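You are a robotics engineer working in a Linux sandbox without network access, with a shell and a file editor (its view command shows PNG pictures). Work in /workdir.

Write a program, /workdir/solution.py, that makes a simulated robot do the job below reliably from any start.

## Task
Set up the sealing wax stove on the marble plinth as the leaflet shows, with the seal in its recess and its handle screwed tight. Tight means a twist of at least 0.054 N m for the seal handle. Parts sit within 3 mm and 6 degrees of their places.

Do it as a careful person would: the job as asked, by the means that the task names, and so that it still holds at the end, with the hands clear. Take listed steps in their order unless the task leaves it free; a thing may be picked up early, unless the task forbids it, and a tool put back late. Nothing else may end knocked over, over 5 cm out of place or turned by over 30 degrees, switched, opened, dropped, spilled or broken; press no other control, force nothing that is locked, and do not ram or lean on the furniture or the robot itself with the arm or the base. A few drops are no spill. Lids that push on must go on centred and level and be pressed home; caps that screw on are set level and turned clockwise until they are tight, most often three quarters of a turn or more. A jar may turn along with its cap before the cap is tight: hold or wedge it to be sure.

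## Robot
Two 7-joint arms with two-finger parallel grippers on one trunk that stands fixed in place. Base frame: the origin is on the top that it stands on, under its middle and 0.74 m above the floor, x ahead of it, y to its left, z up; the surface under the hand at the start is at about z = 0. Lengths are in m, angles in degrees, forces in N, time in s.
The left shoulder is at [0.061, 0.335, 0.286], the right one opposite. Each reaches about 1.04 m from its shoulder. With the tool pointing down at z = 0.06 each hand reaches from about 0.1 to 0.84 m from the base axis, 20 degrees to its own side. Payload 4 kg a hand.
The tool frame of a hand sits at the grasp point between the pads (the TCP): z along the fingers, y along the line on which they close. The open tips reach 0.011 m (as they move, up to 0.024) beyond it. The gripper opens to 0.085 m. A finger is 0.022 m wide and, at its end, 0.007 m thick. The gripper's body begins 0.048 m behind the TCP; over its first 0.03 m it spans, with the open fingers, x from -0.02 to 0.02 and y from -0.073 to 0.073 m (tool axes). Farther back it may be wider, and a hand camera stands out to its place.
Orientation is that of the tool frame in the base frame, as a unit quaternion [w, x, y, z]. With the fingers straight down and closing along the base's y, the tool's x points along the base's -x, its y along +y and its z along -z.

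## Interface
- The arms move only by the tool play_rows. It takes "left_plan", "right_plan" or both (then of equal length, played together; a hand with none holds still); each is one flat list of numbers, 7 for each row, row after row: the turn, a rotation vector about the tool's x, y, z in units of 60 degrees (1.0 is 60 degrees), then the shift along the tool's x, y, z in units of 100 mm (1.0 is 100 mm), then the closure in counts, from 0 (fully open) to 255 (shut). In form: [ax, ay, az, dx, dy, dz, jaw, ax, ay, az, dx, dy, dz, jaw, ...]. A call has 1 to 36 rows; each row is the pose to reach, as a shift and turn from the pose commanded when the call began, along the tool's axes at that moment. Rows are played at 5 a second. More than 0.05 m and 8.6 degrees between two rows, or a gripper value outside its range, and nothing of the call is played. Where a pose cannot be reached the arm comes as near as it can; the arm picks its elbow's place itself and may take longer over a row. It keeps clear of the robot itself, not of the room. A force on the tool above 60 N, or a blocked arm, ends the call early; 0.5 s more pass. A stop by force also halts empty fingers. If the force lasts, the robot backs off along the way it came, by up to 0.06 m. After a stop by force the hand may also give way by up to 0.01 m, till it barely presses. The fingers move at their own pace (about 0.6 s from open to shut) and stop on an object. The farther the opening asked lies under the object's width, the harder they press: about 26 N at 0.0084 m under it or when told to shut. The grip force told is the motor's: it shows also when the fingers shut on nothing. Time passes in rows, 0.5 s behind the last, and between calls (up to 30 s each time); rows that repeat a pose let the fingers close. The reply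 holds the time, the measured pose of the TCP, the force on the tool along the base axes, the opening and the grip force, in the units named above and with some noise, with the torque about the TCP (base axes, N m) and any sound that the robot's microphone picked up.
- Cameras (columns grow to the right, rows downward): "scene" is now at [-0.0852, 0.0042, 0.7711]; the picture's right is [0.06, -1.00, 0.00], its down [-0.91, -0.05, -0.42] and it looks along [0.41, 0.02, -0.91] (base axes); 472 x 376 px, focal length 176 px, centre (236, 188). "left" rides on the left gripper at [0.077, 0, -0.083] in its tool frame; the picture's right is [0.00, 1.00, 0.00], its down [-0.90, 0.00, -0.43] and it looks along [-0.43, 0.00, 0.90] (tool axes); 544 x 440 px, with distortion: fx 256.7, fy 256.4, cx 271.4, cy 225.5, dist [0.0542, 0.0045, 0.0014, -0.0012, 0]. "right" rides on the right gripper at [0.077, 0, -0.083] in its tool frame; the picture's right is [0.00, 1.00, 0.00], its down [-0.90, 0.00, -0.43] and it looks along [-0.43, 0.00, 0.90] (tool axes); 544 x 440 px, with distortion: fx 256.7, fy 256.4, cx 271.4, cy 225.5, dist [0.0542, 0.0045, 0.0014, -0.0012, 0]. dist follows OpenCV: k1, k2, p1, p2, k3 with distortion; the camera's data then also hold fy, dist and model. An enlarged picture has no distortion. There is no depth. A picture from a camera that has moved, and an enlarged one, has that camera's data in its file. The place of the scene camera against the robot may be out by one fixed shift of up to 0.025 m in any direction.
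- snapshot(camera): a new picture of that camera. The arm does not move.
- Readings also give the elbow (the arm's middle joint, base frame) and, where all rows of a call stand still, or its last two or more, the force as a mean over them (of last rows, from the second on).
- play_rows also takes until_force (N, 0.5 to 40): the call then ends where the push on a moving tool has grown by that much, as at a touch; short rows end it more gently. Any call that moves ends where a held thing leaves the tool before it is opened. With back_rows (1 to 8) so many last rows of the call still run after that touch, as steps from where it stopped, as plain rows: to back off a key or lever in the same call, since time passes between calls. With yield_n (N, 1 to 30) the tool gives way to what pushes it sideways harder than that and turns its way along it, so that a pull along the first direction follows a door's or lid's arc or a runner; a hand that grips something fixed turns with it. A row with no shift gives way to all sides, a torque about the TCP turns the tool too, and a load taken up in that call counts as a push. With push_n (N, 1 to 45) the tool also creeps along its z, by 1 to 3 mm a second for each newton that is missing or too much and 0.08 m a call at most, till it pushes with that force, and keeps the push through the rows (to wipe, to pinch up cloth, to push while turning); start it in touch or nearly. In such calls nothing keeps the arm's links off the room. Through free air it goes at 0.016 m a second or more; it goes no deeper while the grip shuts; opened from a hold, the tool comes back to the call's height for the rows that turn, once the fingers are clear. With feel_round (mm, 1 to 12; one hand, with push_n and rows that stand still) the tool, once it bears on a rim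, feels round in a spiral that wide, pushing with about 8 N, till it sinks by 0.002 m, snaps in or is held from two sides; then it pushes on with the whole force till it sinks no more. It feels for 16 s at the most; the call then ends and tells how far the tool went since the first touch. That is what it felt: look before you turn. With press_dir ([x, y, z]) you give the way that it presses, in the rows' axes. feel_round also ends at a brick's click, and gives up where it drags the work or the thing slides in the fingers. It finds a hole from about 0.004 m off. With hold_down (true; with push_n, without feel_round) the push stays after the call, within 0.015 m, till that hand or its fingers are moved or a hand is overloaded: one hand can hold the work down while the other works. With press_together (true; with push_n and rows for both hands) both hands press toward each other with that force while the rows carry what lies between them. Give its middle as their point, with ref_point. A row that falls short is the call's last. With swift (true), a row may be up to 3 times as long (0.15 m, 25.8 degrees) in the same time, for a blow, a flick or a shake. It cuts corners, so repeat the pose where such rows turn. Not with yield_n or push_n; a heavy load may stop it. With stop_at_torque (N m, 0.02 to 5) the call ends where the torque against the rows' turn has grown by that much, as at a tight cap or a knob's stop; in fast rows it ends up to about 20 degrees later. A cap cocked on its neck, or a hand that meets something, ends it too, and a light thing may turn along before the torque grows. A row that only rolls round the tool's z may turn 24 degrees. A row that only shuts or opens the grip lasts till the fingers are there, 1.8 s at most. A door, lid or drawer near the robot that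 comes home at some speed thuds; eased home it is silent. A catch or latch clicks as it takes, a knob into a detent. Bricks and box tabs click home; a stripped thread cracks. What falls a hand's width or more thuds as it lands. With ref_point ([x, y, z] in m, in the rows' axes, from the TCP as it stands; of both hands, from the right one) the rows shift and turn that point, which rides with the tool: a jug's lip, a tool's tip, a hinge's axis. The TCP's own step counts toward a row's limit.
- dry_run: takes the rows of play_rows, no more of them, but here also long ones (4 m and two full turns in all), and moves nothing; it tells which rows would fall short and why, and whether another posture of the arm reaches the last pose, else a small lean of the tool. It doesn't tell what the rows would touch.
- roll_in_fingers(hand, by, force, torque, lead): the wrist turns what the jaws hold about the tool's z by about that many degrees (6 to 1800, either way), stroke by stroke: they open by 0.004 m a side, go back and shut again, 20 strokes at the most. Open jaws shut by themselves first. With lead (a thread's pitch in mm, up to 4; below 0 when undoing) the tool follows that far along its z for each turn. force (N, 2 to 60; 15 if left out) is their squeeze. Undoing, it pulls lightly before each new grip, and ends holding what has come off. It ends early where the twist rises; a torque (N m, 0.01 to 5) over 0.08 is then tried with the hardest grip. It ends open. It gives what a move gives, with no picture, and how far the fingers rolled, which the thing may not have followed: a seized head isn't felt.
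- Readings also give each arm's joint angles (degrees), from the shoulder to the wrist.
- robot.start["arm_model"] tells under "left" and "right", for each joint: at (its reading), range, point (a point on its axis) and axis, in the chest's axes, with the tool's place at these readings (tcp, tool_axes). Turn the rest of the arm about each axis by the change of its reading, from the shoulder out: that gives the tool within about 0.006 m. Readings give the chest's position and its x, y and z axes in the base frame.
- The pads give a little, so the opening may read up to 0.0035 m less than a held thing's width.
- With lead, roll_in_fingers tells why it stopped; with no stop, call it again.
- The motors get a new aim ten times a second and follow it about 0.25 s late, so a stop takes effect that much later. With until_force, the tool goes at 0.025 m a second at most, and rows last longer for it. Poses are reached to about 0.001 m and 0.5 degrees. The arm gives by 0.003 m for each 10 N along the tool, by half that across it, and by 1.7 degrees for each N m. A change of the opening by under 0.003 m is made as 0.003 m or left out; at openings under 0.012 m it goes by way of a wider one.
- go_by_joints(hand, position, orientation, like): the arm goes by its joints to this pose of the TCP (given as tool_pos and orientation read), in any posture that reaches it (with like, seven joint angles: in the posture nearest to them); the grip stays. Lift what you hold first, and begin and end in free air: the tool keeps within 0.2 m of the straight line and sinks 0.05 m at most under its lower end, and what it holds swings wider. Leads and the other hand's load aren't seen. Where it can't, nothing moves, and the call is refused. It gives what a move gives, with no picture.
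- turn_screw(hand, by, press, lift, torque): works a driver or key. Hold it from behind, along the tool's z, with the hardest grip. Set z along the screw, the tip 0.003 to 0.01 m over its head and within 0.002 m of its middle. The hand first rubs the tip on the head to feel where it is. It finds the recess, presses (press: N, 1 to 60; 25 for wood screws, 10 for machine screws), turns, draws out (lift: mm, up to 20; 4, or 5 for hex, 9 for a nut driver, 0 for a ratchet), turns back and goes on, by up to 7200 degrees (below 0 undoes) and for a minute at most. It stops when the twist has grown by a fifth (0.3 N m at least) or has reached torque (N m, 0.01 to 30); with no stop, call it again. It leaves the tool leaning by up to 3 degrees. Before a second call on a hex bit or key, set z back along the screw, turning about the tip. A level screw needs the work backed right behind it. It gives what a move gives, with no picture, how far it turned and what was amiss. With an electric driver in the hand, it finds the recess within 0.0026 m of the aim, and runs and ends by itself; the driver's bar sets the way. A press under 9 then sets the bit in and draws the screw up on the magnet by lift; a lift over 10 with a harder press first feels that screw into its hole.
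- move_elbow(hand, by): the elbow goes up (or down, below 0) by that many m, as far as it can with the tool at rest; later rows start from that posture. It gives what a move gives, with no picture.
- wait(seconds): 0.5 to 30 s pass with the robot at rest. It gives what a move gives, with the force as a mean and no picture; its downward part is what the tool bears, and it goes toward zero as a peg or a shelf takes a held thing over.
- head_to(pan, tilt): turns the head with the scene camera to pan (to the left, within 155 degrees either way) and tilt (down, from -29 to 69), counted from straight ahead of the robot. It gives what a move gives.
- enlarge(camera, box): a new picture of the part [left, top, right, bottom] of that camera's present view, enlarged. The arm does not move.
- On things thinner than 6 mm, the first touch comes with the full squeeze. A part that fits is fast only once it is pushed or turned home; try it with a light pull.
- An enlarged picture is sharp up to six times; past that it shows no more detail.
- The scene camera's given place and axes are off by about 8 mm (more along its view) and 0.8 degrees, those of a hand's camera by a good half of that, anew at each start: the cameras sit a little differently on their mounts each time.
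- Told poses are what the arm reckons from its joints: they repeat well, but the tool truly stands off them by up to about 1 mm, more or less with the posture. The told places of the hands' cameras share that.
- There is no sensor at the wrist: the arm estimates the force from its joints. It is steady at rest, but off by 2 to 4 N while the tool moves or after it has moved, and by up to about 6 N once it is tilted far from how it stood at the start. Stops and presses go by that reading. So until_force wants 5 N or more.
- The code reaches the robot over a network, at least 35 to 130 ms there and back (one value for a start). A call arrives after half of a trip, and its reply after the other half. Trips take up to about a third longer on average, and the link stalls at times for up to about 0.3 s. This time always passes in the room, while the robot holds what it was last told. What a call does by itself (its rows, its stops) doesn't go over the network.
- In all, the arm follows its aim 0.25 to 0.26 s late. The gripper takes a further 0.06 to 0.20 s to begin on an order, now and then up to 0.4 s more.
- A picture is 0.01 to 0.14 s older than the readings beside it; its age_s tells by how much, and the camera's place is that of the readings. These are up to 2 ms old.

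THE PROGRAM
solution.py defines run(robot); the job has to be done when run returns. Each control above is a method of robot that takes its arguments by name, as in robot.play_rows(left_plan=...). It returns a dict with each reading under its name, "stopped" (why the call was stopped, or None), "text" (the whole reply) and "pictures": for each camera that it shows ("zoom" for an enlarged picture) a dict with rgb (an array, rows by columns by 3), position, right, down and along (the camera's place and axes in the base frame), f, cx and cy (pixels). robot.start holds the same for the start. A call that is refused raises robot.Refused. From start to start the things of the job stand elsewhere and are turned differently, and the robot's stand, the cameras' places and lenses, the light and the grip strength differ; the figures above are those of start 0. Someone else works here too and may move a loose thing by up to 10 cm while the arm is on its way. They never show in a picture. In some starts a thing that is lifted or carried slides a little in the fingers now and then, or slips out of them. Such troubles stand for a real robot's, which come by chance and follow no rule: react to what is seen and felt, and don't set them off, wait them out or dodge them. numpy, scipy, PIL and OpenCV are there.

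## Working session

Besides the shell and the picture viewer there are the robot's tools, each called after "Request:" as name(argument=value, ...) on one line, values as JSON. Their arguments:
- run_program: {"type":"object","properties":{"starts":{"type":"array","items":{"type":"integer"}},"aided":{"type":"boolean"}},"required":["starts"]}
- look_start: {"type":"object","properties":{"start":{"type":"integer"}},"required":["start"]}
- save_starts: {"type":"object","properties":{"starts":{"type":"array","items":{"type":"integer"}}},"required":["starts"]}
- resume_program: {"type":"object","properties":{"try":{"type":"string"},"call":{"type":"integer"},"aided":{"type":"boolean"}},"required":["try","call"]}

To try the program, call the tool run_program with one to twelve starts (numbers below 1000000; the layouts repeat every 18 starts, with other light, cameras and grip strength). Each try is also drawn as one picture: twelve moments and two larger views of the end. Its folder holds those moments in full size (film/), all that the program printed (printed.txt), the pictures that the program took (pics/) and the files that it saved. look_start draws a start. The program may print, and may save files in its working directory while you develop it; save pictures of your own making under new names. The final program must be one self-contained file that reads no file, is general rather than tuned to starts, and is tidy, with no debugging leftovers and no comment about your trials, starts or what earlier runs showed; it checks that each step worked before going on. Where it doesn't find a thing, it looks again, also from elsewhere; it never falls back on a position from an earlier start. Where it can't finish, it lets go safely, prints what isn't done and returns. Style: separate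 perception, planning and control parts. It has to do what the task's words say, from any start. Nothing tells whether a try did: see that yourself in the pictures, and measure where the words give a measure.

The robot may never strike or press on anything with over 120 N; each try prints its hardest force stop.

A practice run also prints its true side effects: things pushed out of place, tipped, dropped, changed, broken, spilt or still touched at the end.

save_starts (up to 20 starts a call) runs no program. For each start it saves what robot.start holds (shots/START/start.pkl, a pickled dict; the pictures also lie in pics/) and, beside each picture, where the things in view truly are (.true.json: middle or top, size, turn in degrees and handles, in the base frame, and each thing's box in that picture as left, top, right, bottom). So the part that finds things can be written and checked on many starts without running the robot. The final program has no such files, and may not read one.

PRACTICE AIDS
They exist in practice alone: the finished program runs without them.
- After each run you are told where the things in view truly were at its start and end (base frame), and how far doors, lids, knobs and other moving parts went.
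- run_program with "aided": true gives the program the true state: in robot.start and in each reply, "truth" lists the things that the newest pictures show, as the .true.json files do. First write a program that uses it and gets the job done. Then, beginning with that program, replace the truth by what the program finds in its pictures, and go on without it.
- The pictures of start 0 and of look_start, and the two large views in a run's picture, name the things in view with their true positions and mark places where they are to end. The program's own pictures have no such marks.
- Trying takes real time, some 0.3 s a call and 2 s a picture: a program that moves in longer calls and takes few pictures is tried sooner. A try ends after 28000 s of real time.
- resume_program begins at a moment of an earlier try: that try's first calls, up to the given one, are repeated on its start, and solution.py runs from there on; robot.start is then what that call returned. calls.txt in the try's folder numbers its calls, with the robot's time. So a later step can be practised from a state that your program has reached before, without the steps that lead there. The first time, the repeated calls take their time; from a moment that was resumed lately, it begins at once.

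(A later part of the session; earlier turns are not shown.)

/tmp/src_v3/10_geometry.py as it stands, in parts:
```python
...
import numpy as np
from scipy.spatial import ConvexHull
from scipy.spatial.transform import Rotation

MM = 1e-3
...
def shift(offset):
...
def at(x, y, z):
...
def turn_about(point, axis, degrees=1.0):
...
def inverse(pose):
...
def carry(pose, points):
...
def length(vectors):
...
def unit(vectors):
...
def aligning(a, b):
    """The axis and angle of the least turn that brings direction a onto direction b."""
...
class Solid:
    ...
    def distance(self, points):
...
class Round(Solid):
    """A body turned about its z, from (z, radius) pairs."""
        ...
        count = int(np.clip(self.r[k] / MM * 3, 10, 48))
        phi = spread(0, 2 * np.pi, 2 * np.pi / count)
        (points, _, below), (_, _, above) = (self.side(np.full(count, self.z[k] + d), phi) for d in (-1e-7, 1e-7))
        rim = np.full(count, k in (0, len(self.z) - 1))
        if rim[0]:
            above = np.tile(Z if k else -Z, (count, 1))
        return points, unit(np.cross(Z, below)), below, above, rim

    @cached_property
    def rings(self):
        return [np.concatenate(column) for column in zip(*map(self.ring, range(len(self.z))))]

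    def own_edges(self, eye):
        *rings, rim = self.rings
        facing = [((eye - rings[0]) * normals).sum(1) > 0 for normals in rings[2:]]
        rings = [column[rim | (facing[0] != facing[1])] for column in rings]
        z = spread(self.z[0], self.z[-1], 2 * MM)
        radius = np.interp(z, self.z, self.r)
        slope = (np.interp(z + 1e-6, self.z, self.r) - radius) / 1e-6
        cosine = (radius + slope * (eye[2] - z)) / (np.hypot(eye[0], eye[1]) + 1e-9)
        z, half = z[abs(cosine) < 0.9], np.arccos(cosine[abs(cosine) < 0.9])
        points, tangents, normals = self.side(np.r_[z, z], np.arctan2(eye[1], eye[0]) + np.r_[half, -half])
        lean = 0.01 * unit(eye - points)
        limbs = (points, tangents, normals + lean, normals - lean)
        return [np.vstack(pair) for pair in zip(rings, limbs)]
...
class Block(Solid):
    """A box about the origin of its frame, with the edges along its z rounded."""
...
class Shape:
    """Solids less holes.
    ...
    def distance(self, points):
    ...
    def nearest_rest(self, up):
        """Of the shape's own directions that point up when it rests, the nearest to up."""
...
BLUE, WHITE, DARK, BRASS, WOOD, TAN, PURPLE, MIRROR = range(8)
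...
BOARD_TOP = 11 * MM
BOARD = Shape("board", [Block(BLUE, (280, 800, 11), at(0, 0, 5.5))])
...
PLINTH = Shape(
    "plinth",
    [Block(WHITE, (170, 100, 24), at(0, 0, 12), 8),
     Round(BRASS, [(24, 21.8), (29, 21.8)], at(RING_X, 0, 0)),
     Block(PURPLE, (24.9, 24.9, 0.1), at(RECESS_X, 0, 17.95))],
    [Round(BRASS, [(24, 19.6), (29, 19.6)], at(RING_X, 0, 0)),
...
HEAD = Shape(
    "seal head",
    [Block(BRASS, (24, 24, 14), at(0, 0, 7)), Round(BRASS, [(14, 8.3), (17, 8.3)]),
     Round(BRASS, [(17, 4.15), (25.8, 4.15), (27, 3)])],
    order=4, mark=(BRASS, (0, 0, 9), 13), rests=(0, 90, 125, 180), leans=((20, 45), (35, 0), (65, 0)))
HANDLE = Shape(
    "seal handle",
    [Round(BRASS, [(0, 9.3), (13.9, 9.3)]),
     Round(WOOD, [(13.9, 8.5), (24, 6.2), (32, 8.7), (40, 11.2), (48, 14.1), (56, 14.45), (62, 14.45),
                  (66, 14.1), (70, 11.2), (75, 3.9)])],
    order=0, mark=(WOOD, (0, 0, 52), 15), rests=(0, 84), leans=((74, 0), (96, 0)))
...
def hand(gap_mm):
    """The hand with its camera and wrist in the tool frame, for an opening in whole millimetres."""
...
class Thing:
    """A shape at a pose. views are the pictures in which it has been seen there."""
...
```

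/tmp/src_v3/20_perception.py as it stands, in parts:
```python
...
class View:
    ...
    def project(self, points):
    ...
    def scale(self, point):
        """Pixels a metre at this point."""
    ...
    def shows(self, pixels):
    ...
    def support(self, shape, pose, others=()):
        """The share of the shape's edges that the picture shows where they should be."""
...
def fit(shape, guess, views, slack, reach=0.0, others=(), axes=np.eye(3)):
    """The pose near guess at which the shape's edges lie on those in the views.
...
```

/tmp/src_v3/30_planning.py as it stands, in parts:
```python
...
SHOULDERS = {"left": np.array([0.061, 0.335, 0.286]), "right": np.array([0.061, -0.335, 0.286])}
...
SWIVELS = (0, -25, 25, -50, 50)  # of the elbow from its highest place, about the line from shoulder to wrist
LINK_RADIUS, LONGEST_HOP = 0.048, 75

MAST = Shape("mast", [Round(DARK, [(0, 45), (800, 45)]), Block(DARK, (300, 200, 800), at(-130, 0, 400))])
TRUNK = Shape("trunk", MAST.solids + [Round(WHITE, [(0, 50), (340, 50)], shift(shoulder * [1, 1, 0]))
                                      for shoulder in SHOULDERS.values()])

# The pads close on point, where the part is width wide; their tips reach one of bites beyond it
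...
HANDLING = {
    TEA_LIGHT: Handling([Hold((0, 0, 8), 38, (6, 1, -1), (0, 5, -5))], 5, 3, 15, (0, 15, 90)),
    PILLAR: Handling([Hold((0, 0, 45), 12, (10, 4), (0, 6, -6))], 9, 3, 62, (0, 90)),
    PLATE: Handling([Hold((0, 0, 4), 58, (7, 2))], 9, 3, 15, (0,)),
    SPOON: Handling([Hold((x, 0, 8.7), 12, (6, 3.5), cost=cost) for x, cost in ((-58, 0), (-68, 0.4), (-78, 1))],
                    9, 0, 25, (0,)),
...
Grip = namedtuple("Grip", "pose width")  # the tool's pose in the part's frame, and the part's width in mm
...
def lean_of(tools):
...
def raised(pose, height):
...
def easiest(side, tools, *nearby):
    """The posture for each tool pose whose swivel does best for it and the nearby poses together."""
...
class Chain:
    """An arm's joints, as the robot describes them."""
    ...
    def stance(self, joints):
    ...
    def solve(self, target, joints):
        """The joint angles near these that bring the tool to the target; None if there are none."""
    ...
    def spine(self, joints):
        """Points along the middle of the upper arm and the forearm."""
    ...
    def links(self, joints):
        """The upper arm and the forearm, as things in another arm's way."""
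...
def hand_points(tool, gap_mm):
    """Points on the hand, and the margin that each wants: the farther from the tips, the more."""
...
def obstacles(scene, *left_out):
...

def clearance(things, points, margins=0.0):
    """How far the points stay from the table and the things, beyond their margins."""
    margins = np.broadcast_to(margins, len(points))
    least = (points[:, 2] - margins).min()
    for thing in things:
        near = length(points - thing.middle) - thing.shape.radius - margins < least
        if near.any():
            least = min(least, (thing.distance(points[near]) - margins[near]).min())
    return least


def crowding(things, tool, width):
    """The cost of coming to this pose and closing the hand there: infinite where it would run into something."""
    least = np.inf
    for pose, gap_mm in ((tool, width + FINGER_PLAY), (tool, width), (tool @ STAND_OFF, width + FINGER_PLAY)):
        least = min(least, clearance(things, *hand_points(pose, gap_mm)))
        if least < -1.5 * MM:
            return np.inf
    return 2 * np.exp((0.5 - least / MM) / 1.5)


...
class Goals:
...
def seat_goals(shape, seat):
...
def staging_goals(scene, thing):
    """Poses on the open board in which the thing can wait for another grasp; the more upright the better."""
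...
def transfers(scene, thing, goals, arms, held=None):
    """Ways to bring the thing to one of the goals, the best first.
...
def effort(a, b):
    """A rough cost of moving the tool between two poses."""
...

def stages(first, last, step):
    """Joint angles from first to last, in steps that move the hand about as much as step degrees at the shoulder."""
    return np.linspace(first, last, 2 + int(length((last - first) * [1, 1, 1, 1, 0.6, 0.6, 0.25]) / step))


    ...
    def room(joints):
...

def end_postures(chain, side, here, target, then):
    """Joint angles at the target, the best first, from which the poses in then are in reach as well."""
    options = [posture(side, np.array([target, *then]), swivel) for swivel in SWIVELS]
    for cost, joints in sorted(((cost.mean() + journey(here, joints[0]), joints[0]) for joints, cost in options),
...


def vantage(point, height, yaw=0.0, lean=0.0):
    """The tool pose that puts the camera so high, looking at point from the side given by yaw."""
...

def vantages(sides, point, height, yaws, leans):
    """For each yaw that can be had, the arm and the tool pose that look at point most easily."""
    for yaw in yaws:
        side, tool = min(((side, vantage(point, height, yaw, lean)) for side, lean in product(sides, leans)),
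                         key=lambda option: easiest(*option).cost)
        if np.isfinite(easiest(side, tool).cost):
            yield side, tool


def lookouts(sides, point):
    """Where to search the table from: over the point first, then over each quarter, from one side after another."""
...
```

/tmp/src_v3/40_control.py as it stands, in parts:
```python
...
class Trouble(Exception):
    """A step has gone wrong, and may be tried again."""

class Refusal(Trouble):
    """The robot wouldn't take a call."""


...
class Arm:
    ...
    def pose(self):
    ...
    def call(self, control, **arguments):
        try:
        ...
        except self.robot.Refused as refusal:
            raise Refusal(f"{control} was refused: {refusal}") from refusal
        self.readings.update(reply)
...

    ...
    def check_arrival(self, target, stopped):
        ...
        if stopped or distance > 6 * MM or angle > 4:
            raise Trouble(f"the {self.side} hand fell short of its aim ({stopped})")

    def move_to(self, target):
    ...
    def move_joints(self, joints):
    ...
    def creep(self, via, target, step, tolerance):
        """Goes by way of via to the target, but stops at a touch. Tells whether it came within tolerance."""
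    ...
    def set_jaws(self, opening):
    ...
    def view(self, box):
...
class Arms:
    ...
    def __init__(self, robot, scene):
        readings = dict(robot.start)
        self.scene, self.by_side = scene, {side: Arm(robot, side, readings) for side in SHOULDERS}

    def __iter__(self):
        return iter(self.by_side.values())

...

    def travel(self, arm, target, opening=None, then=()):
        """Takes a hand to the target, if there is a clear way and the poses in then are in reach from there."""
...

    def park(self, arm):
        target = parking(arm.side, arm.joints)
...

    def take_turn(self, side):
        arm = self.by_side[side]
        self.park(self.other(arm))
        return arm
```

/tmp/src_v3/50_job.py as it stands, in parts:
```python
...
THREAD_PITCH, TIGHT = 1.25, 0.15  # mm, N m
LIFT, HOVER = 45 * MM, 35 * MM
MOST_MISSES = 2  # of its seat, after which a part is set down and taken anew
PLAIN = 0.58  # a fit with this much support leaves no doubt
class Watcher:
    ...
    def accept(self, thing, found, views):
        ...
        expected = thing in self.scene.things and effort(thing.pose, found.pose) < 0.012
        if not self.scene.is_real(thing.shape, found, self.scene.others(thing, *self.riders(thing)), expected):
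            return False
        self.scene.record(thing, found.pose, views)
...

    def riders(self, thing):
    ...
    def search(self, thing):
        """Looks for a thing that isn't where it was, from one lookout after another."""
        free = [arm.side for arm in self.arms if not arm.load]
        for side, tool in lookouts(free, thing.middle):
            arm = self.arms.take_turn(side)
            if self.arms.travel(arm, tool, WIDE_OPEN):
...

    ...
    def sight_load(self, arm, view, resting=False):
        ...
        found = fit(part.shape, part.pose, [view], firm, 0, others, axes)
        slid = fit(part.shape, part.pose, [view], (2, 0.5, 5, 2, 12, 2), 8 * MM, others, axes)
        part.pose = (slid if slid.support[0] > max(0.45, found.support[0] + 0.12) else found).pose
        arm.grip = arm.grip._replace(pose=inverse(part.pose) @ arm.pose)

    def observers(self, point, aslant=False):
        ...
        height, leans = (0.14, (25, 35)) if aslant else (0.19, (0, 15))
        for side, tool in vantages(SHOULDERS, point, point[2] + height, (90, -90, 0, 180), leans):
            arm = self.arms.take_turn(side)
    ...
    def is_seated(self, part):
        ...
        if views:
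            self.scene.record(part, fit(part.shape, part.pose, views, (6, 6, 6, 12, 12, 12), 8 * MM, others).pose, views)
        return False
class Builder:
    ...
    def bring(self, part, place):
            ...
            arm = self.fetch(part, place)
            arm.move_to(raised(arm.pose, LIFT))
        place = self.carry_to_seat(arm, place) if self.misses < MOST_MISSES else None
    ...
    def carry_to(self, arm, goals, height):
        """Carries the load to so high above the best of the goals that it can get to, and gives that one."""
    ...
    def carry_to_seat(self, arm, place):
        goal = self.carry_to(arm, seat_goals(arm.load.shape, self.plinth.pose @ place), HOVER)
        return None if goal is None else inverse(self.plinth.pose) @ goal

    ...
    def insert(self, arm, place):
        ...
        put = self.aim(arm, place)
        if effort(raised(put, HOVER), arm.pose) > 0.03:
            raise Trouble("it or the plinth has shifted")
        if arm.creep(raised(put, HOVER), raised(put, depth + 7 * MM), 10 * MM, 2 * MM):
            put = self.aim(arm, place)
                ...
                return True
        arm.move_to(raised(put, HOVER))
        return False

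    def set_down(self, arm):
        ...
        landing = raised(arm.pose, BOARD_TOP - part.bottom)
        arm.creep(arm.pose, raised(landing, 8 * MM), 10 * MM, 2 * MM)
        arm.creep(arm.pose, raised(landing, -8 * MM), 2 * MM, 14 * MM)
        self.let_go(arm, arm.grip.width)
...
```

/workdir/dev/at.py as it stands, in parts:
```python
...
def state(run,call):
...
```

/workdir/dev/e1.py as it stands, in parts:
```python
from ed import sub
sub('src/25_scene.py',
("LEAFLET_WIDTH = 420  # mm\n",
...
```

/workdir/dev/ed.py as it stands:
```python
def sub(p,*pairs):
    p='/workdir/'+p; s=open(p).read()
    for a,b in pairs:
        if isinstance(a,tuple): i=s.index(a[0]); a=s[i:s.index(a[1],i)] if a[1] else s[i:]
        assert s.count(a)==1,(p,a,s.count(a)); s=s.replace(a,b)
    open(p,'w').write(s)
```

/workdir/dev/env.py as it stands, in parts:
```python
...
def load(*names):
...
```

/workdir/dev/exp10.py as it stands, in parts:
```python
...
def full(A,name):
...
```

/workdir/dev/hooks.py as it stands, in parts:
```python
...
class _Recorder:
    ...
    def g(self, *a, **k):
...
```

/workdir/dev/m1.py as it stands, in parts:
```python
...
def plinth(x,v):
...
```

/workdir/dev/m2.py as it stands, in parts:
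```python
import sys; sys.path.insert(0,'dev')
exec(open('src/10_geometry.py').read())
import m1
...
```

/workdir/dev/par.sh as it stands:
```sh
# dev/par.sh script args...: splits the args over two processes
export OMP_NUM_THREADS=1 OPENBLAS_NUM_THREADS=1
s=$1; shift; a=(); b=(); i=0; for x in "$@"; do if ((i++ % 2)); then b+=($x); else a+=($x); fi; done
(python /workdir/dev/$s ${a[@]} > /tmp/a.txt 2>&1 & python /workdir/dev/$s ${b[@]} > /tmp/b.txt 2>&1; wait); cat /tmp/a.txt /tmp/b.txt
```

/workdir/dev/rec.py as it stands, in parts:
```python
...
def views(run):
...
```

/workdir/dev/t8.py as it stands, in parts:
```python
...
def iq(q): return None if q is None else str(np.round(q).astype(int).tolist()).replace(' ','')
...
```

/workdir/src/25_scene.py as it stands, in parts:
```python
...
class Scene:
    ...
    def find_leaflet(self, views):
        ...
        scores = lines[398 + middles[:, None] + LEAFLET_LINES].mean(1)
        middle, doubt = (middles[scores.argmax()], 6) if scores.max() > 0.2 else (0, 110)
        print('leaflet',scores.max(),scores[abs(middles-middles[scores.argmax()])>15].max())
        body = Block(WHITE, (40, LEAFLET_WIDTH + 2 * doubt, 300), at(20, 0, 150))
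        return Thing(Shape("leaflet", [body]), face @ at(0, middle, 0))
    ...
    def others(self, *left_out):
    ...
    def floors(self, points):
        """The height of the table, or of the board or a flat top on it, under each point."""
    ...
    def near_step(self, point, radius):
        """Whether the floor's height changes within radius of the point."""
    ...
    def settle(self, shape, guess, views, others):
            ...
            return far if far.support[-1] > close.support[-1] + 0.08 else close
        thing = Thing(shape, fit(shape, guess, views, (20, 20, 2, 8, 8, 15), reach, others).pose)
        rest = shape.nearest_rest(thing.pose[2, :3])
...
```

```bash
cd /workdir/dev && cat > e2.py <<'EOF'
from ed import sub
sub('src/25_scene.py',
("        print('leaflet',scores.max(),scores[abs(middles-middles[scores.argmax()])>15].max())\n",""),
("(middles[scores.argmax()], 6)","(middles[scores.argmax()], 8)"),
(("        thing = Thing(shape, fit(shape, guess, views, (20, 20, 2, 8, 8, 15)",None),
'''        free = Thing(shape, fit(shape, guess, views, (20, 20, 2, 8, 8, 15), reach, others).pose)
        rest = shape.nearest_rest(free.pose[2, :3])
        axis, lean = aligning(free.pose[:3, :3] @ rest, Z)
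        flat = Thing(shape, turn_about(free.middle, axis, lean) @ free.pose)
        flat = fit(shape, self.landed(flat, views[-1]), views, (20, 20, 0.4, 0.3, 0.3, 10), 3 * MM, others)
        if not self.may_lean(free, others):
            return flat
        leaning = fit(shape, self.landed(free, views[-1]), views, (20, 20, 0.4, 3, 3, 10), 3 * MM, others)
        nearly_level = rest[2] == 1 and np.radians(lean) * shape.girth < 0.75 * BOARD_TOP
        return leaning if leaning.support[-1] > flat.support[-1] + (0.1 if nearly_level else -0.03) else flat

    def landed(self, thing, view):
        """The thing's pose, moved along the line of sight until it rests on a floor."""
        drop = min(np.unique(self.floors(carry(thing.pose, thing.shape.skin))) - thing.bottom, key=abs)
        ray = thing.middle - view.eye
        return shift(ray * drop / min(ray[2], -0.5 * length(ray)) * (abs(drop) < 14 * MM)) @ thing.pose

    def may_lean(self, thing, others):
        """Whether there is a step or another thing for it to lean on."""
        skin = carry(thing.pose, thing.shape.skin)
        return self.near_step(thing.middle, thing.shape.radius) or any(
            other.distance(skin).min() < 4 * MM for other in others)

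    def is_real(self, shape, found, view, others, expected):
        """Whether the view bears a fit out, and it takes up no other thing's room."""
        skin = carry(found.pose, shape.skin)
        inside = max(np.mean(other.distance(skin) < -2 * MM) for other in others)
        if expected:
            return found.support[-1] > 0.28 and inside < 0.1
        in_view = view.shows(view.project(skin)).mean() > (0.3 if shape is PLINTH else 0.7)
        return found.support[-1] > (0.4 if shape is HEAD else 0.48) and inside < 0.1 and in_view
'''))

sub('src/10_geometry.py',
('''    @cached_property
    def middle(self):
        return (self.skin.min(0) + self.skin.max(0)) / 2
''','''    @cached_property
    def corners(self):
        """The corners of the box round it."""
        return np.array(list(product(*zip(self.skin.min(0), self.skin.max(0)))))

    @cached_property
    def middle(self):
        return self.corners.mean(0)
'''))

sub('src/30_planning.py',
("LINK_RADIUS, LONGEST_HOP = 0.048, 75\n",
'''LINK_RADIUS, LONGEST_HOP = 0.048, 75
# What a travelling hand keeps clear of everything. A loaded one goes lower, so that a fall is short.
ROOM, CARRYING_ROOM, LEAST_ROOM = 20 * MM, 10 * MM, 3 * MM
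LIFTS = np.r_[0:100:8, 100:300:20] * MM
BULGES = (0, 0.05, -0.05, 0.11, -0.11, 0.18, -0.18)  # by which a way may swing out sideways
'''),
(("def clearance(things","def crowding("),
'''def clearance(things, points, margins=0.0, enough=ROOM):
    """How far each set of points stays from the table and the things, beyond the margins; enough at most."""
    margins, flat = np.broadcast_to(margins, points.shape[:-1]), points.reshape(-1, 3)
    gaps, reach = np.minimum(points[..., 2] - margins, enough), enough + margins.max()
    least, most = flat.min(0), flat.max(0)
    for thing in things:
        corners = carry(thing.pose, thing.shape.corners)
        low, high = corners.min(0) - reach, corners.max(0) + reach
        if (low < most).all() and (least < high).all():
            near = ((low < points) & (points < high)).all(-1)
            gaps[near] = np.minimum(gaps[near], thing.distance(points[near]) - margins[near])
    return gaps.min(-1)


'''),
(("def stages(first","def end_postures("),
'''class Router:
    """Finds ways for one arm, with its hand and its load, among the things."""

    def __init__(self, chain, things, gap_mm, load=None):
        """load: the points of what the hand holds, in the tool's frame."""
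        self.chain, self.things, self.loaded = chain, things, load is not None
        self.room = CARRYING_ROOM if self.loaded else ROOM
        self.points, self.margins = (column[::3] for column in hand_points(np.eye(4), gap_mm))
        if self.loaded:
            self.points, self.margins = np.vstack([self.points, load]), np.r_[self.margins, np.zeros(len(load))]

    def tools(self, joints):
        return np.array([self.chain.stance(each).tool for each in joints])

    def gaps(self, tools):
        return clearance(self.things, np.array([carry(tool, self.points) for tool in tools]), self.margins, self.room)

    def route(self, here, end, headroom):
        """The joint angles to go by from here to end, or None if there is no clear way."""
        stations = np.linspace(here, end, 3 + int(length((end - here) * [1, 1, 1, 1, 0.6, 0.6, 0.25]) / 2.5))
        direct, ways = self.tools(stations), []
        least = min(LEAST_ROOM, self.gaps(direct[[0, -1]]).min() - MM)
        for bulge in BULGES:
            tools = self.bent(direct, bulge)
            lifts, gaps = self.lifts(tools, least, headroom)
            tools[:, 2, 3] += np.max([lifts, np.r_[lifts[1:], 0], np.r_[0, lifts[:-1]]], 0)
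            if gaps.min() > least:
                ways.append((tools[:, 2, 3].mean() + 0.15 * abs(bulge) + 5 * (self.room - gaps.min()), tools))
            if not self.loaded and gaps.min() > self.room / 2:
                break
        for _, tools in sorted(ways, key=lambda way: way[0]):
            path = [self.chain.solve(tool, joints) for tool, joints in zip(tools, stations)]
            if all(joints is not None for joints in path) and self.links_clear(path):
                rise, sink = (tools[k, 2, 3] > direct[k, 2, 3] + MM for k in (0, -1))
                return path[:1] * int(rise) + self.hops(np.array(path)) + [end] * int(sink)
        return None

    def bent(self, tools, bulge):
        """The poses swung out sideways; with a load, also lowered to the lower end."""
        tools = tools.copy()
        sideways = unit(np.cross(Z, tools[-1, :3, 3] - tools[0, :3, 3]))
        tools[:, :3, 3] += np.outer(np.sin(np.linspace(0, np.pi, len(tools))), bulge * sideways)
        if self.loaded:
            tools[1:-1, 2, 3] = tools[[0, -1], 2, 3].min()
        return tools

    def lifts(self, tools, least, headroom):
        """How far to raise each pose, weighing height against room, and the room that leaves."""
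        gaps = np.full((len(LIFTS), len(tools)), self.room)
        cramped = np.full(len(tools), True)
        for row, lift in zip(gaps, LIFTS + headroom):
            if cramped.any():
                row[cramped] = self.gaps(raised(tools[cramped], lift))
                cramped &= row < self.room
        best = (LIFTS[:, None] + 8 * (self.room - gaps) + (gaps <= least)).argmin(0)
        return LIFTS[best] + headroom, gaps[best, range(len(tools))]

    def links_clear(self, path):
        spines = np.array([self.chain.spine(joints) for joints in path])
        gaps = clearance(self.things, spines, LINK_RADIUS)
        return gaps.min() > min(2 * LEAST_ROOM, gaps[0] - MM, gaps[-1] - MM)

    def hops(self, path):
        """A few of the path's joint angles, between which the arm may go straight without losing room or height."""
        if len(path) < 3:
            return [path[-1]]
        planned, straight = self.tools(path), self.tools(np.linspace(path[0], path[-1], len(path)))
        astray = (straight - planned)[:, :3, 3]
        too_high = self.loaded and astray[:, 2].max() > 15 * MM
        too_near = (self.gaps(straight) < self.gaps(planned) - 2 * MM).any()
        if not too_high and not too_near and abs(path[-1] - path[0])[:6].max() < LONGEST_HOP:
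            return [path[-1]]
        split = 1 + length(astray[1:-1]).argmax() if too_high or too_near else len(path) // 2
        return self.hops(path[:split + 1]) + self.hops(path[split:])


'''),
('''def vantages(sides, point, height, yaws, leans):
    """For each yaw that can be had, the arm and the tool pose that look at point most easily."""
    for yaw in yaws:
        side, tool = min(((side, vantage(point, height, yaw, lean)) for side, lean in product(sides, leans)),
                         key=lambda option: easiest(*option).cost)
''','''def vantages(sides, point, height, yaws, leans):
    """For each yaw that can be had, the arm and the tool pose that look at point most easily.

    sides is called for the arms to choose from, the handier one first.
    """
    for yaw in yaws:
        order = sides()
        side, tool = min(((side, vantage(point, height, yaw, lean)) for side, lean in product(order, leans)),
                         key=lambda option: easiest(*option).cost + 1.5 * order.index(option[0]))
'''))

sub('src/40_control.py',
('''class Refusal(Trouble):
    """The robot wouldn't take a call."""
''','''class Balked(Trouble):
    """The robot wouldn't take a call, or the arm didn't get where it was sent."""
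'''),
('raise Refusal(f"{control}','raise Balked(f"{control}'),
('raise Trouble(f"the {self.side} hand fell','raise Balked(f"the {self.side} hand fell'),
('''for side in SHOULDERS}

    def __iter__''','''for side in SHOULDERS}
        self.working = "right"

    def __iter__'''),
(("    def travel(self","    def park("),
'''    def free_sides(self):
        """The sides whose hands are empty, the one at work first."""
        return sorted((arm.side for arm in self if not arm.load), key=lambda side: side != self.working)

    def router(self, arm, opening):
        other = self.other(arm)
        things = obstacles(self.scene, arm.load) + [Thing(hand(round(other.gap / MM)), other.pose)]
        things += other.chain.links(other.joints)
        if arm.load:
            return Router(arm.chain, things, arm.grip.width, carry(inverse(arm.grip.pose), arm.load.shape.skin[::3]))
        return Router(arm.chain, things, min(arm.opening, opening))

    def travel(self, arm, target, opening=None, then=()):
        """Takes a hand to the target, if there is a clear way and the poses in then are in reach from there."""
        opening = arm.opening if opening is None else opening
        router = self.router(arm, opening)
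        for headroom in (0, 0.06):
            ends = end_postures(arm.chain, arm.side, arm.joints, target, then)
            way = next(filter(None, (router.route(arm.joints, end, headroom) for end in ends)), None)
            if way is None:
                break
            if opening < arm.opening:
                arm.set_jaws(opening)
            with suppress(Balked):
                for joints in way:
                    arm.move_joints(joints)
                arm.opening = opening
                return True
        return False

'''),
('''        arm = self.by_side[side]
''','''        arm, self.working = self.by_side[side], side
'''))

sub('src/50_job.py',
("LIFT, HOVER = 45 * MM, 35 * MM\n","HOVER = 12 * MM  # how far a load clears its floor, or the rim of its seat\n"),
('''        if not self.scene.is_real(thing.shape, found, self.scene.others(thing, *self.riders(thing)), expected):
''','''        others = self.scene.others(thing, *self.riders(thing))
        if not self.scene.is_real(thing.shape, found, views[-1], others, expected):
'''),
('''        free = [arm.side for arm in self.arms if not arm.load]
        for side, tool in lookouts(free, thing.middle):
''','''        for side, tool in lookouts(self.arms.free_sides, thing.middle):
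'''),
("vantages(SHOULDERS, point,","vantages(self.arms.free_sides, point,"),
('''        slid = fit(part.shape, part.pose, [view], (2, 0.5, 5, 2, 12, 2), 8 * MM, others, axes)
        part.pose = (slid if slid.support[0] > max(0.45, found.support[0] + 0.12) else found).pose
''','''        slid = fit(part.shape, part.pose, [view], (1.5, 0.5, 5, 2, 12, 2), 8 * MM, others, axes)
        before, after = (view.project(carry(each.pose, part.shape.skin)) for each in (found, slid))
        plainly = length(after - before).mean() > 0.7 * MM * view.scale(part.middle)
        part.pose = (slid if plainly and slid.support[0] > max(0.45, found.support[0] + 0.12) else found).pose
'''),
("views, (6, 6, 6, 12, 12, 12), 8 * MM","views, (6, 6, 1.5, 12, 12, 12), 8 * MM"),
("arm.move_to(raised(arm.pose, LIFT))","arm.move_to(raised(arm.pose, HANDLING[part.shape].depth * MM + HOVER))"),
('''        goal = self.carry_to(arm, seat_goals(arm.load.shape, self.plinth.pose @ place), HOVER)
''','''        shape = arm.load.shape
        goal = self.carry_to(arm, seat_goals(shape, self.plinth.pose @ place), HANDLING[shape].depth * MM + HOVER)
'''),
('''        if effort(raised(put, HOVER), arm.pose) > 0.03:''','''        if effort(raised(put, depth + HOVER), arm.pose) > 0.03:'''),
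("if arm.creep(raised(put, HOVER), raised(put, depth + 7 * MM), 10 * MM, 2 * MM):","if arm.creep(raised(put, depth + HOVER), raised(put, depth + 7 * MM), 10 * MM, 2 * MM):"),
("        arm.move_to(raised(put, HOVER))\n","        arm.move_to(raised(put, depth + HOVER))\n"),
('''        arm.creep(arm.pose, raised(landing, 8 * MM), 10 * MM, 2 * MM)
''',''),
)
EOF
python e2.py && cat t8.py
```

```text
from env import *
SH={v.name:v for v in vars(S).values() if isinstance(v,Shape)}
START,_=pickle.load(open('/workdir/runs/015_start31/log.pkl','rb'))
CH={s:Chain(START['arm_model'][s],START['chest position']) for s in SHOULDERS}
def load_scene(s):
    b,th=pickle.load(open(f'/workdir/dev/scene{s}.pkl','rb')); sc=Scene(); sc.board=Thing(BOARD,b); [sc.record(Thing(SH[n],p),p,[]) for n,p in th]; return sc
def seats(P):
    return [(TEA_LIGHT,P@at(RING_X,0,24))]+[(PILLAR,P@at(RING_X+x,y,15)) for x,y in CORNERS]+[(PLATE,P@at(RING_X,0,72)),(SPOON,P@at(RING_X,0,80)),(HEAD,P@at(RECESS_X,0,18)),(HANDLE,P@at(RECESS_X,0,41))]
def iq(q): return None if q is None else str(np.round(q).astype(int).tolist()).replace(' ','')
def go(sc,Q,side,T,gap,th=None,grip=None,then=()):
    o='left' if side=='right' else 'right'; ch=CH[side]
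    things=obstacles(sc,th)+[Thing(hand(40),CH[o].stance(Q[o]).tool)]+list(CH[o].links(Q[o]))
    load=carry(inverse(grip.pose),th.shape.skin[::4]) if th else np.zeros((0,3))
    t0=time.time(); way=route(ch,Q[side],ch.stance(Q[side]).tool,end_postures(ch,side,Q[side],T,then),things,gap,load,0)
    if way is None: return 'NOWAY',0
    t=sum(0.7+abs(b-a).max()/19.5 for a,b in zip([Q[side]]+way,way)); Q[side]=way[-1]
    return f"{len(way)}h{t:.0f}s z{max(ch.stance(q).tool[2,3] for q in way):.2f}"+(f' cpu{time.time()-t0:.1f}' if time.time()-t0>1 else ''),t
if __name__=='__main__':
  for s in [int(a) for a in sys.argv[1:]]:
    sc=load_scene(s); P=[t for t in sc.things if t.shape is PLINTH][0].pose; done=[]; total=0; sides=''
    Q={side:CH[side].solve(T:=vantage(TABLE_HALVES[side],0.43,lean=7),easiest(side,T).joints) for side in SHOULDERS}
    print(s)
    for shape,seat in seats(P):
        th=[t for t in sc.things if t.shape is shape and t not in done][0]; done.append(th)
        for k in range(4):
            t0=time.time(); tr=next(transfers(sc,th,seat_goals(shape,seat),Q),None); kind='seat'
            if tr is None: tr=next(transfers(sc,th,staging_goals(sc,th),Q),None); kind='stage'
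            if tr is None: print('   ',shape.name,'NO PLAN',time.time()-t0); break
            pick,put=th.pose@tr.grip.pose,tr.goal@tr.grip.pose; t1=time.time(); side=tr.side; o='left' if side=='right' else 'right'; sides+=side[0]
            O=obstacles(sc,th); c=[crowding(O,T,tr.grip.width) for T in (pick,put)]; R=[]
            pk=parking(o,Q[o])
            if apart(CH[o].stance(Q[o]).tool,pk)[0]>0.03: R.append(go(sc,Q,o,pk,40))
            R.append(go(sc,Q,side,pick@STAND_OFF,tr.grip.width+9,then=[pick]))
            q1=CH[side].solve(pick,Q[side]); Q[side]=CH[side].solve(raised(pick,0.045),Q[side])
            R.append(go(sc,Q,side,raised(put,0.035),tr.grip.width,th,tr.grip,then=[put]))
            q2=CH[side].solve(put,Q[side]); Q[side]=CH[side].solve(put@STAND_OFF,Q[side]); total+=sum(r[1] for r in R)
            odd=kind!='seat' or max(c)>0.9 or max(easiest(side,T).cost for T in (pick,put))>0.9 or any('NOWAY' in r[0] or 'cpu' in r[0] or r[1]>11 for r in R) or t1-t0>1.5
            if odd: print(f"   {shape.name[-6:]:6} {kind} t{angle_between(th.pose[:3,2],Z):.0f}>{angle_between(tr.goal[:3,2],Z):.0f} {side[0]} w{tr.grip.width} l{lean_of(pick):.0f}{iq(q1)} l{lean_of(put):.0f}{iq(q2)} c{np.array(c).round(1)} {[r[0] for r in R]} {t1-t0:.1f}s")
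            th.pose=tr.goal
            if kind=='seat': break
            ax,ti=aligning(th.pose[:3,2],Z)
            if ti<40: th.pose=turn_about(th.middle,ax,ti)@th.pose; th.pose=raised(th.pose,BOARD_TOP-th.bottom)
    print('   total',round(total),sides)
```

```bash
cd /workdir/dev && cat > e3.py <<'EOF'
from ed import sub
sub('dev/t8.py',
("sc.board=Thing(BOARD,b);","sc.board=Thing(BOARD,b); sc.leaflet=Thing(Shape('leaflet',[Block(WHITE,(40,436,300),at(20,0,150))]),shift(b[:3,3])@LEAFLET_FACE@at(0,LY[s]-b[1,3]/MM,0));"),
("def load_scene(s):","LY={int(r.split('start')[1]):pickle.load(open(r+'/log.pkl','rb'))['truth']['wax stove leaflet']['centre'][1]/MM for r in glob.glob('/workdir/runs/012_start*')}\ndef load_scene(s):"),
(("    load=carry(inverse(grip.pose)","if __name__"),
'''    load=carry(inverse(grip.pose),th.shape.skin[::3]) if th else None
    t0=time.time(); R=Router(ch,things,gap,load); way=next(filter(None,(R.route(Q[side],e,0) for e in end_postures(ch,side,Q[side],T,then))),None); cpu=time.time()-t0
    if way is None: return 'NOWAY',0
    t=sum(0.7+abs(b-a).max()/19.5 for a,b in zip([Q[side]]+way,way))
    TT=R.tools(np.vstack([np.linspace(a,b,2+int(abs(b-a).max()/2)) for a,b in zip([Q[side]]+way,way)])); Q[side]=way[-1]
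    b=np.array([carry(t,load)[:,2].min() for t in TT])/MM if th else None
    return f"{len(way)}h{t:.0f}s g{R.gaps(TT).min()/MM:.0f}"+(f" b{b.mean():.0f}/{b.max():.0f}" if th else '')+(f' cpu{cpu:.1f}' if cpu>1 else ''),t
'''),
("raised(pick,0.045)","raised(pick,HANDLING[shape].depth*MM+HOVER)"),
("raised(put,0.035)","raised(put,HOVER+HANDLING[shape].depth*MM*(kind=='seat'))"),
("            if odd: print(","            if odd or len(sys.argv)<3: print("),
(" l{lean_of(pick):.0f}{iq(q1)} l{lean_of(put):.0f}{iq(q2)}"," l{lean_of(pick):.0f} l{lean_of(put):.0f}"))
EOF
python e3.py; time bash par.sh t8.py 0 5
```

```text
0
    light seat t0>0 r w38 l0 l0 c[0.  0.2] ['1h4s g20', '1h3s g20', '3h4s g10 b48/75'] 1.0s
   pillar seat t0>0 r w12 l10 l10 c[0. 0.] ['1h2s g20', '4h4s g8 b43/62'] 0.8s
   pillar seat t0>0 l w12 l20 l20 c[0. 0.] ['2h6s g20', '1h3s g20', '6h8s g8 b46/78'] 0.7s
   pillar seat t0>0 l w12 l10 l10 c[0. 0.] ['1h3s g20', '4h5s g8 b48/78'] 0.8s
   pillar seat t0>0 l w12 l10 l10 c[0. 0.] ['1h3s g20', '4h5s g7 b42/62'] 0.7s
   plate  seat t0>0 l w58 l10 l10 c[0. 0.] ['1h2s g20', '6h8s g10 b86/167'] 0.0s
   spoon  seat t4>0 r w12 l20 l19 c[0.1 0. ] ['2h6s g20', '1h5s g20', '7h12s g9 b61/174'] 0.0s
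   l head seat t0>0 l w24 l0 l0 c[0.1 0.7] ['2h7s g20', '2h9s g18', '6h7s g7 b38/78'] 0.2s
   handle stage t84>0 r w29 l30 l54 c[0.1 0. ] ['1h4s g20', '1h5s g20', '3h10s g10 b25/63'] 1.2s
   handle seat t0>0 r w29 l0 l0 c[0. 0.] ['1h3s g20', '5h6s g10 b56/107'] 0.2s
   total 133 rrllllrlrr
5
    light seat t0>0 l w38 l0 l0 c[0.  0.2] ['1h4s g20', '1h3s g20', '4h5s g8 b50/75'] 1.2s
   pillar seat t0>0 l w12 l10 l10 c[0. 0.] ['1h3s g20', '4h6s g7 b42/62'] 0.8s
   pillar seat t0>0 l w12 l10 l10 c[0. 0.] ['1h4s g20', '11h12s g8 b58/107'] 0.8s
   pillar seat t0>0 l w12 l10 l10 c[0. 0.] ['1h3s g20', '4h6s g8 b47/78'] 0.7s
   pillar seat t0>0 l w12 l10 l10 c[0. 0.] ['1h3s g20', '4h5s g8 b42/62'] 0.7s
   plate  seat t0>0 l w58 l0 l0 c[0. 0.] ['1h3s g20', '5h7s g9 b83/167'] 0.0s
   spoon  seat t2>0 r w12 l1 l1 c[0.2 0. ] ['2h7s g20', '1h3s g20', '7h12s g9 b67/174'] 0.0s
   l head seat t0>0 l w24 l10 l10 c[0.3 1.1] ['1h4s g20', '2h10s g18', '6h8s g10 b42/79'] 0.2s
   handle stage t84>84 l w29 l20 l20 c[0. 0.] ['1h1s g20', '2h4s g8 b21/31'] 1.1s
   handle stage t84>0 r w29 l40 l44 c[0.1 0. ] ['2h7s g20', '3h8s g20', '5h10s g9 b25/55'] 1.1s
   handle seat t0>0 r w29 l0 l0 c[0. 0.] ['2h4s g20', '5h6s g10 b59/108'] 0.2s
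   total 150 llllllrllrr
real	0m11.922s
user	0m21.447s
sys	0m0.508s
```

```bash
cd /workdir/dev && cat > e4.py <<'EOF'
from ed import sub
sub('src/30_planning.py',
('''            tools[:, 2, 3] += np.max([lifts, np.r_[lifts[1:], 0], np.r_[0, lifts[:-1]]], 0)
''','''            heights = tools[:, 2, 3] + lifts
            tools[:, 2, 3] = np.maximum(heights, maximum_filter1d(heights * (self.loaded | (lifts > 0)), 3))
'''))
sub('src/10_geometry.py',("from scipy.spatial import ConvexHull\n","from scipy.ndimage import maximum_filter1d\nfrom scipy.spatial import ConvexHull\n"))
EOF
python e4.py; time bash par.sh t8.py 0 5; bash par.sh t8.py 1 2 3 6 7 10 11 12 13 14
```

```text
0
    light seat t0>0 r w38 l0 l0 c[0.  0.2] ['1h4s g20', '1h3s g20', '1h2s g9 b41/52'] 0.9s
   pillar seat t0>0 r w12 l10 l10 c[0. 0.] ['1h2s g20', '4h4s g8 b41/54'] 0.7s
   pillar seat t0>0 l w12 l20 l20 c[0. 0.] ['2h6s g20', '1h3s g20', '6h8s g8 b44/67'] 0.7s
   pillar seat t0>0 l w12 l10 l10 c[0. 0.] ['1h3s g20', '5h5s g8 b47/67'] 0.7s
   pillar seat t0>0 l w12 l10 l10 c[0. 0.] ['1h3s g20', '2h3s g7 b44/54'] 0.7s
   plate  seat t0>0 l w58 l10 l10 c[0. 0.] ['1h2s g20', '5h6s g10 b70/108'] 0.0s
   spoon  seat t4>0 r w12 l20 l19 c[0.1 0. ] ['2h6s g20', '1h5s g20', '7h11s g9 b50/108'] 0.0s
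   l head seat t0>0 l w24 l0 l0 c[0.1 0.7] ['2h7s g20', '2h9s g20', '5h6s g7 b33/50'] 0.2s
   handle stage t84>0 r w29 l30 l54 c[0.1 0. ] ['1h4s g20', '1h5s g20', '2h8s g9 b22/26'] 1.2s
   handle seat t0>0 r w29 l0 l0 c[0. 0.] ['1h3s g20', '3h4s g10 b42/67'] 0.2s
   total 123 rrllllrlrr
5
    light seat t0>0 l w38 l0 l0 c[0.  0.2] ['1h4s g20', '1h3s g20', '2h3s g8 b45/52'] 1.1s
   pillar seat t0>0 l w12 l10 l10 c[0. 0.] ['1h3s g20', '4h6s g7 b41/54'] 0.7s
   pillar seat t0>0 l w12 l10 l10 c[0. 0.] ['1h4s g20', '9h11s g8 b58/107'] 0.7s
   pillar seat t0>0 l w12 l10 l10 c[0. 0.] ['1h3s g20', '5h6s g8 b47/67'] 0.7s
   pillar seat t0>0 l w12 l10 l10 c[0. 0.] ['1h3s g20', '4h5s g8 b41/54'] 0.7s
   plate  seat t0>0 l w58 l0 l0 c[0. 0.] ['1h3s g20', '5h7s g9 b66/108'] 0.0s
   spoon  seat t2>0 r w12 l1 l1 c[0.2 0. ] ['2h7s g20', '1h3s g20', '6h10s g9 b52/106'] 0.0s
   l head seat t0>0 l w24 l10 l10 c[0.3 1.1] ['1h4s g20', '2h10s g20', '5h7s g10 b38/50'] 0.2s
   handle stage t84>84 l w29 l20 l20 c[0. 0.] ['1h1s g20', '3h5s g10 b22/25'] 1.1s
   handle stage t84>0 r w29 l40 l44 c[0.1 0. ] ['2h7s g20', '3h8s g20', '4h9s g8 b24/28'] 1.0s
   handle seat t0>0 r w29 l0 l0 c[0. 0.] ['2h4s g20', '3h3s g10 b42/68'] 0.2s
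   total 142 llllllrllrr
1
   handle stage t84>0 r w29 l33 l54 c[1.4 0. ] ['2h6s g20', '1h3s g20', '3h9s g8 b28/32'] 1.3s
   total 115 rrrrrrrlrl
3
   handle stage t85>0 r w29 l40 l45 c[0.1 0. ] ['2h7s g20', '1h4s g20', '6h12s g10 b41/73 cpu1.6'] 1.2s
   total 114 llllllrlrr
7
   spoon  seat t2>0 r w12 l0 l2 c[1. 0.] ['2h7s g20', '1h3s g20', '4h7s g10 b54/106'] 0.1s
   l head stage t34>0 r w24 l28 l48 c[0.  0.2] ['1h4s g20', '5h8s g9 b28/36'] 1.3s
   l head seat t0>0 r w24 l10 l10 c[0.  1.1] ['1h3s g20', '1h3s g8 b39/47'] 0.3s
   handle stage t84>0 l w29 l33 l53 c[0.3 0. ] ['2h6s g20', '2h9s g18', '6h10s g8 b29/38'] 1.1s
   total 128 rrrrllrrrll
11
   spoon  seat t10>0 r w12 l10 l19 c[0.1 0. ] ['2h6s g20', '1h4s g20', '5h13s g10 b48/105'] 0.0s
   l head stage t127>90 r w24 l10 l47 c[0.  0.2] ['1h4s g20', '3h6s g10 b27/34'] 0.9s
   l head stage t90>15 r w24 l30 l45 c[0.1 0.1] ['1h4s g19', '4h8s g9 b24/29'] 0.7s
   handle stage t85>0 r w29 l30 l55 c[0.1 0. ] ['1h2s g20', '7h10s g10 b28/40'] 1.2s
   total 123 rrllllrrrrrr
13
   l head stage t93>30 l w24 l10 l53 c[0.1 0.1] ['1h4s g20', '2h7s g13', '5h8s g8 b15/24'] 0.8s
   handle stage t84>0 r w29 l33 l54 c[0.5 0. ] ['2h7s g20', '2h6s g20', '4h11s g10 b18/25'] 1.4s
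   total 136 rrrrllrllrr
2
   l head seat t0>0 r w24 l10 l10 c[0.  1.1] ['1h2s g20', '2h3s g10 b42/47'] 0.4s
   handle stage t83>0 r w29 l40 l43 c[0.1 0. ] ['1h3s g20', '4h10s g8 b42/61'] 1.1s
   total 95 rrrrrrrrrr
6
   l head stage t35>0 r w24 l12 l33 c[0.  0.1] ['2h3s g20', '3h4s g10 b17/23'] 0.5s
   handle stage t85>0 r w29 l40 l45 c[0.3 0. ] ['2h3s g20', '8h13s g7 b30/69'] 1.3s
   total 108 llllllrrrrr
10
   l head seat t0>0 l w24 l10 l10 c[0.  1.1] ['2h6s g20', '2h7s g20', '2h3s g9 b39/47'] 0.3s
   handle stage t96>84 l w29 l18 l27 c[0.6 0.3] ['2h3s g20', '6h7s g4 b38/72'] 1.0s
   handle stage t84>0 r w29 l30 l54 c[0.1 0. ] ['2h6s g20', '2h7s g19', '4h8s g8 b23/28'] 1.1s
   total 127 llllllrllrr
12
   spoon  seat t9>0 r w12 l10 l19 c[0.1 0. ] ['2h7s g20', '1h4s g20', '6h9s g8 b52/105'] 0.0s
   l head seat t2>0 r w24 l10 l11 c[0.  1.1] ['3h5s g20', '5h6s g9 b26/47'] 0.7s
   handle stage t83>84 l w19 l20 l19 c[0.4 0.2] ['1h4s g20', '6h10s g19', '8h9s g-7 b46/103'] 1.4s
   handle stage t84>0 l w29 l30 l54 c[0.3 0. ] ['2h5s g20', '5h9s g10 b27/29'] 1.1s
   total 144 llllllrrllr
14
   spoon  stage t18>0 r w12 l10 l28 c[0.1 0. ] ['2h6s g20', '1h4s g20', '8h10s g8 b46/86'] 0.2s
   handle stage t76>0 r w29 l40 l36 c[0.2 0. ] ['2h6s g20', '1h4s g20', '6h10s g7 b17/27'] 1.2s
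   total 135 rrllllrrlrr
real	0m11.313s
user	0m20.541s
sys	0m0.367s
```

```bash
cd /workdir/dev && cat > d5.py <<'EOF'
from t8 import *
import t8
sc=load_scene(12); h=[t for t in sc.things if t.shape is HANDLE][0]
print(h.middle,h.pose[:3,2],Thing(TRUNK,np.eye(4)).distance(carry(h.pose,HANDLE.skin)).min())
g0=Router.route
def r(s,here,end,hr):
    w=g0(s,here,end,hr)
    if s.loaded and w:
        TT=s.tools(np.vstack([np.linspace(a,b,2+int(abs(b-a).max()/2)) for a,b in zip([here]+w,w)])); g=s.gaps(TT)
        if g.min()<0:
            print((g/MM).round()); print((TT[:,:3,3]/MM).round()[::3].tolist()); k=g.argmin()
            print([(t.shape.name,round(clearance([t],carry(TT[k],s.points),s.margins)/MM)) for t in s.things][:3])
    return w
Router.route=r
sys.argv=['','12','12']; src=open('t8.py').read().split("if __name__=='__main__':")[1]; exec('if 1:'+src.replace('sys.argv[1:]','[12]'),t8.__dict__)
EOF
python d5.py
```

```text
[ 0.13 -0.33  0.01] [-0.51 -0.85  0.13] -0.00874566864047286
12
   spoon  seat t9>0 r w12 l10 l19 c[0.1 0. ] ['2h7s g20', '1h4s g20', '6h9s g8 b52/105'] 0.0s
   l head seat t2>0 r w24 l10 l11 c[0.  1.1] ['3h5s g20', '5h6s g9 b26/47'] 0.7s
[-7. -7. -7. -7. -7. -5. -5. -1.  5. 10. 10. 10. 10. 10.  9.  9. 10. 10. 10. 10. 10. 10. 10. 10. 10. 10.  4.  4.  4.  3. -1.  5. 10. 10. 10. 10. 10. 10. 10. 10. 10. 10. 10. 10. 10. 10. 10. 10. 10.]
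[[146.0, -299.0, 45.0], [148.0, -293.0, 61.0], [151.0, -279.0, 77.0], [160.0, -249.0, 73.0], [166.0, -217.0, 71.0], [170.0, -195.0, 69.0], [174.0, -184.0, 107.0], [176.0, -175.0, 133.0], [190.0, -138.0, 133.0], [193.0, -136.0, 109.0], [196.0, -128.0, 75.0], [199.0, -122.0, 53.0], [227.0, -95.0, 52.0], [252.0, -67.0, 53.0], [277.0, -53.0, 53.0], [327.0, -37.0, 52.0], [377.0, -13.0, 53.0]]
[('trunk', -7), ('board', 20), ('leaflet', 20)]
   handle stage t83>84 l w19 l20 l19 c[0.4 0.2] ['1h4s g20', '6h10s g19', '8h9s g-7 b46/103'] 1.4s
   handle stage t84>0 l w29 l30 l54 c[0.3 0. ] ['2h5s g20', '5h9s g10 b27/29'] 1.1s
   total 144 llllllrrllr
```

```bash
cd /workdir/dev && cat > e5.py <<'EOF'
from ed import sub
sub('src/30_planning.py',
("[Round(WHITE, [(0, 50), (340, 50)], shift","[Round(WHITE, [(0, 46), (340, 46)], shift"),
("Round(DARK, [(0, 45), (800, 45)])","Round(DARK, [(0, 51), (60, 51), (70, 45), (800, 45)])"),
(("        least = min(LEAST_ROOM, self.gaps(direct[[0","        for _, tools in sorted(ways"),
'''        first, last = self.gaps(direct[[0, -1]])
        gain = (0.7 * np.arange(len(direct)) - 1) * MM  # a way from a cramped end may take a while to get clear
        least = np.minimum(LEAST_ROOM, np.minimum(first + gain, last + gain[::-1]))
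        for bulge in BULGES:
            tools = self.bent(direct, bulge)
            lifts = self.lifts(tools, least, headroom)
            heights = tools[:, 2, 3] + lifts
            tools[:, 2, 3] = np.maximum(heights, maximum_filter1d(heights * (self.loaded | (lifts > 0)), 3))
            lack = self.room - self.gaps(tools)
            if (lack < self.room - least).all():
                ways.append((tools[:, 2, 3].mean() + 0.15 * abs(bulge) + 3 * lack.max() + 10 * lack.mean(), tools))
                if not self.loaded and lack.max() < self.room / 2:
                    break
'''),
('''weighing height against room, and the room that leaves."""''','''weighing height against room."""'''),
('''        best = (LIFTS[:, None] + 8 * (self.room - gaps) + (gaps <= least)).argmin(0)
        return LIFTS[best] + headroom, gaps[best, range(len(tools))]
''','''        return headroom + LIFTS[(LIFTS[:, None] + 12 * (self.room - gaps) + (gaps <= least)).argmin(0)]
'''))
EOF
python e5.py; bash par.sh t8.py 0 5 1 2 3 6 7 10 11 12 13 14 | grep -v " g[7-9] \| g10 " | grep -v "total\|^[0-9]"; cat > d1.py <<'EOF'
from at import *
sc,T,A,V,P=state('017_start33',236)
start,log=pickle.load(open('/workdir/runs/017_start33/log.pkl','rb'))
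ch=Chain(start['arm_model']['right'],start['chest position']); a=A['right']; q=a['q']
part=T[a['load']]; grip=Grip(*a['grip']); R=Router(ch,obstacles(sc,part),29,carry(inverse(grip.pose),part.shape.skin[::3]))
for tr in islice(transfers(sc,part,staging_goals(sc,part),{'right':q},grip),2):
    put=tr.goal@grip.pose
    for e in list(end_postures(ch,'right',q,raised(put,HOVER),[put]))[:2]:
        w=R.route(q,e,0); print(w and (R.tools(w)[:,:3,3]/MM).round().tolist())
EOF
python d1.py
```

```text
   handle stage t83>84 l w19 l20 l19 c[0.1 0.1] ['1h4s g20', '7h11s g20', '5h7s g-3 b51/71'] 1.3s
[[259.0, -206.0, 92.0], [259.0, -206.0, 90.0]]
[[215.0, -323.0, 76.0], [259.0, -206.0, 92.0], [259.0, -206.0, 90.0]]
[[237.0, -311.0, 76.0], [250.0, -220.0, 92.0], [250.0, -220.0, 90.0]]
[[179.0, -361.0, 76.0], [183.0, -362.0, 76.0], [199.0, -325.0, 76.0], [250.0, -220.0, 92.0], [250.0, -220.0, 90.0]]
```

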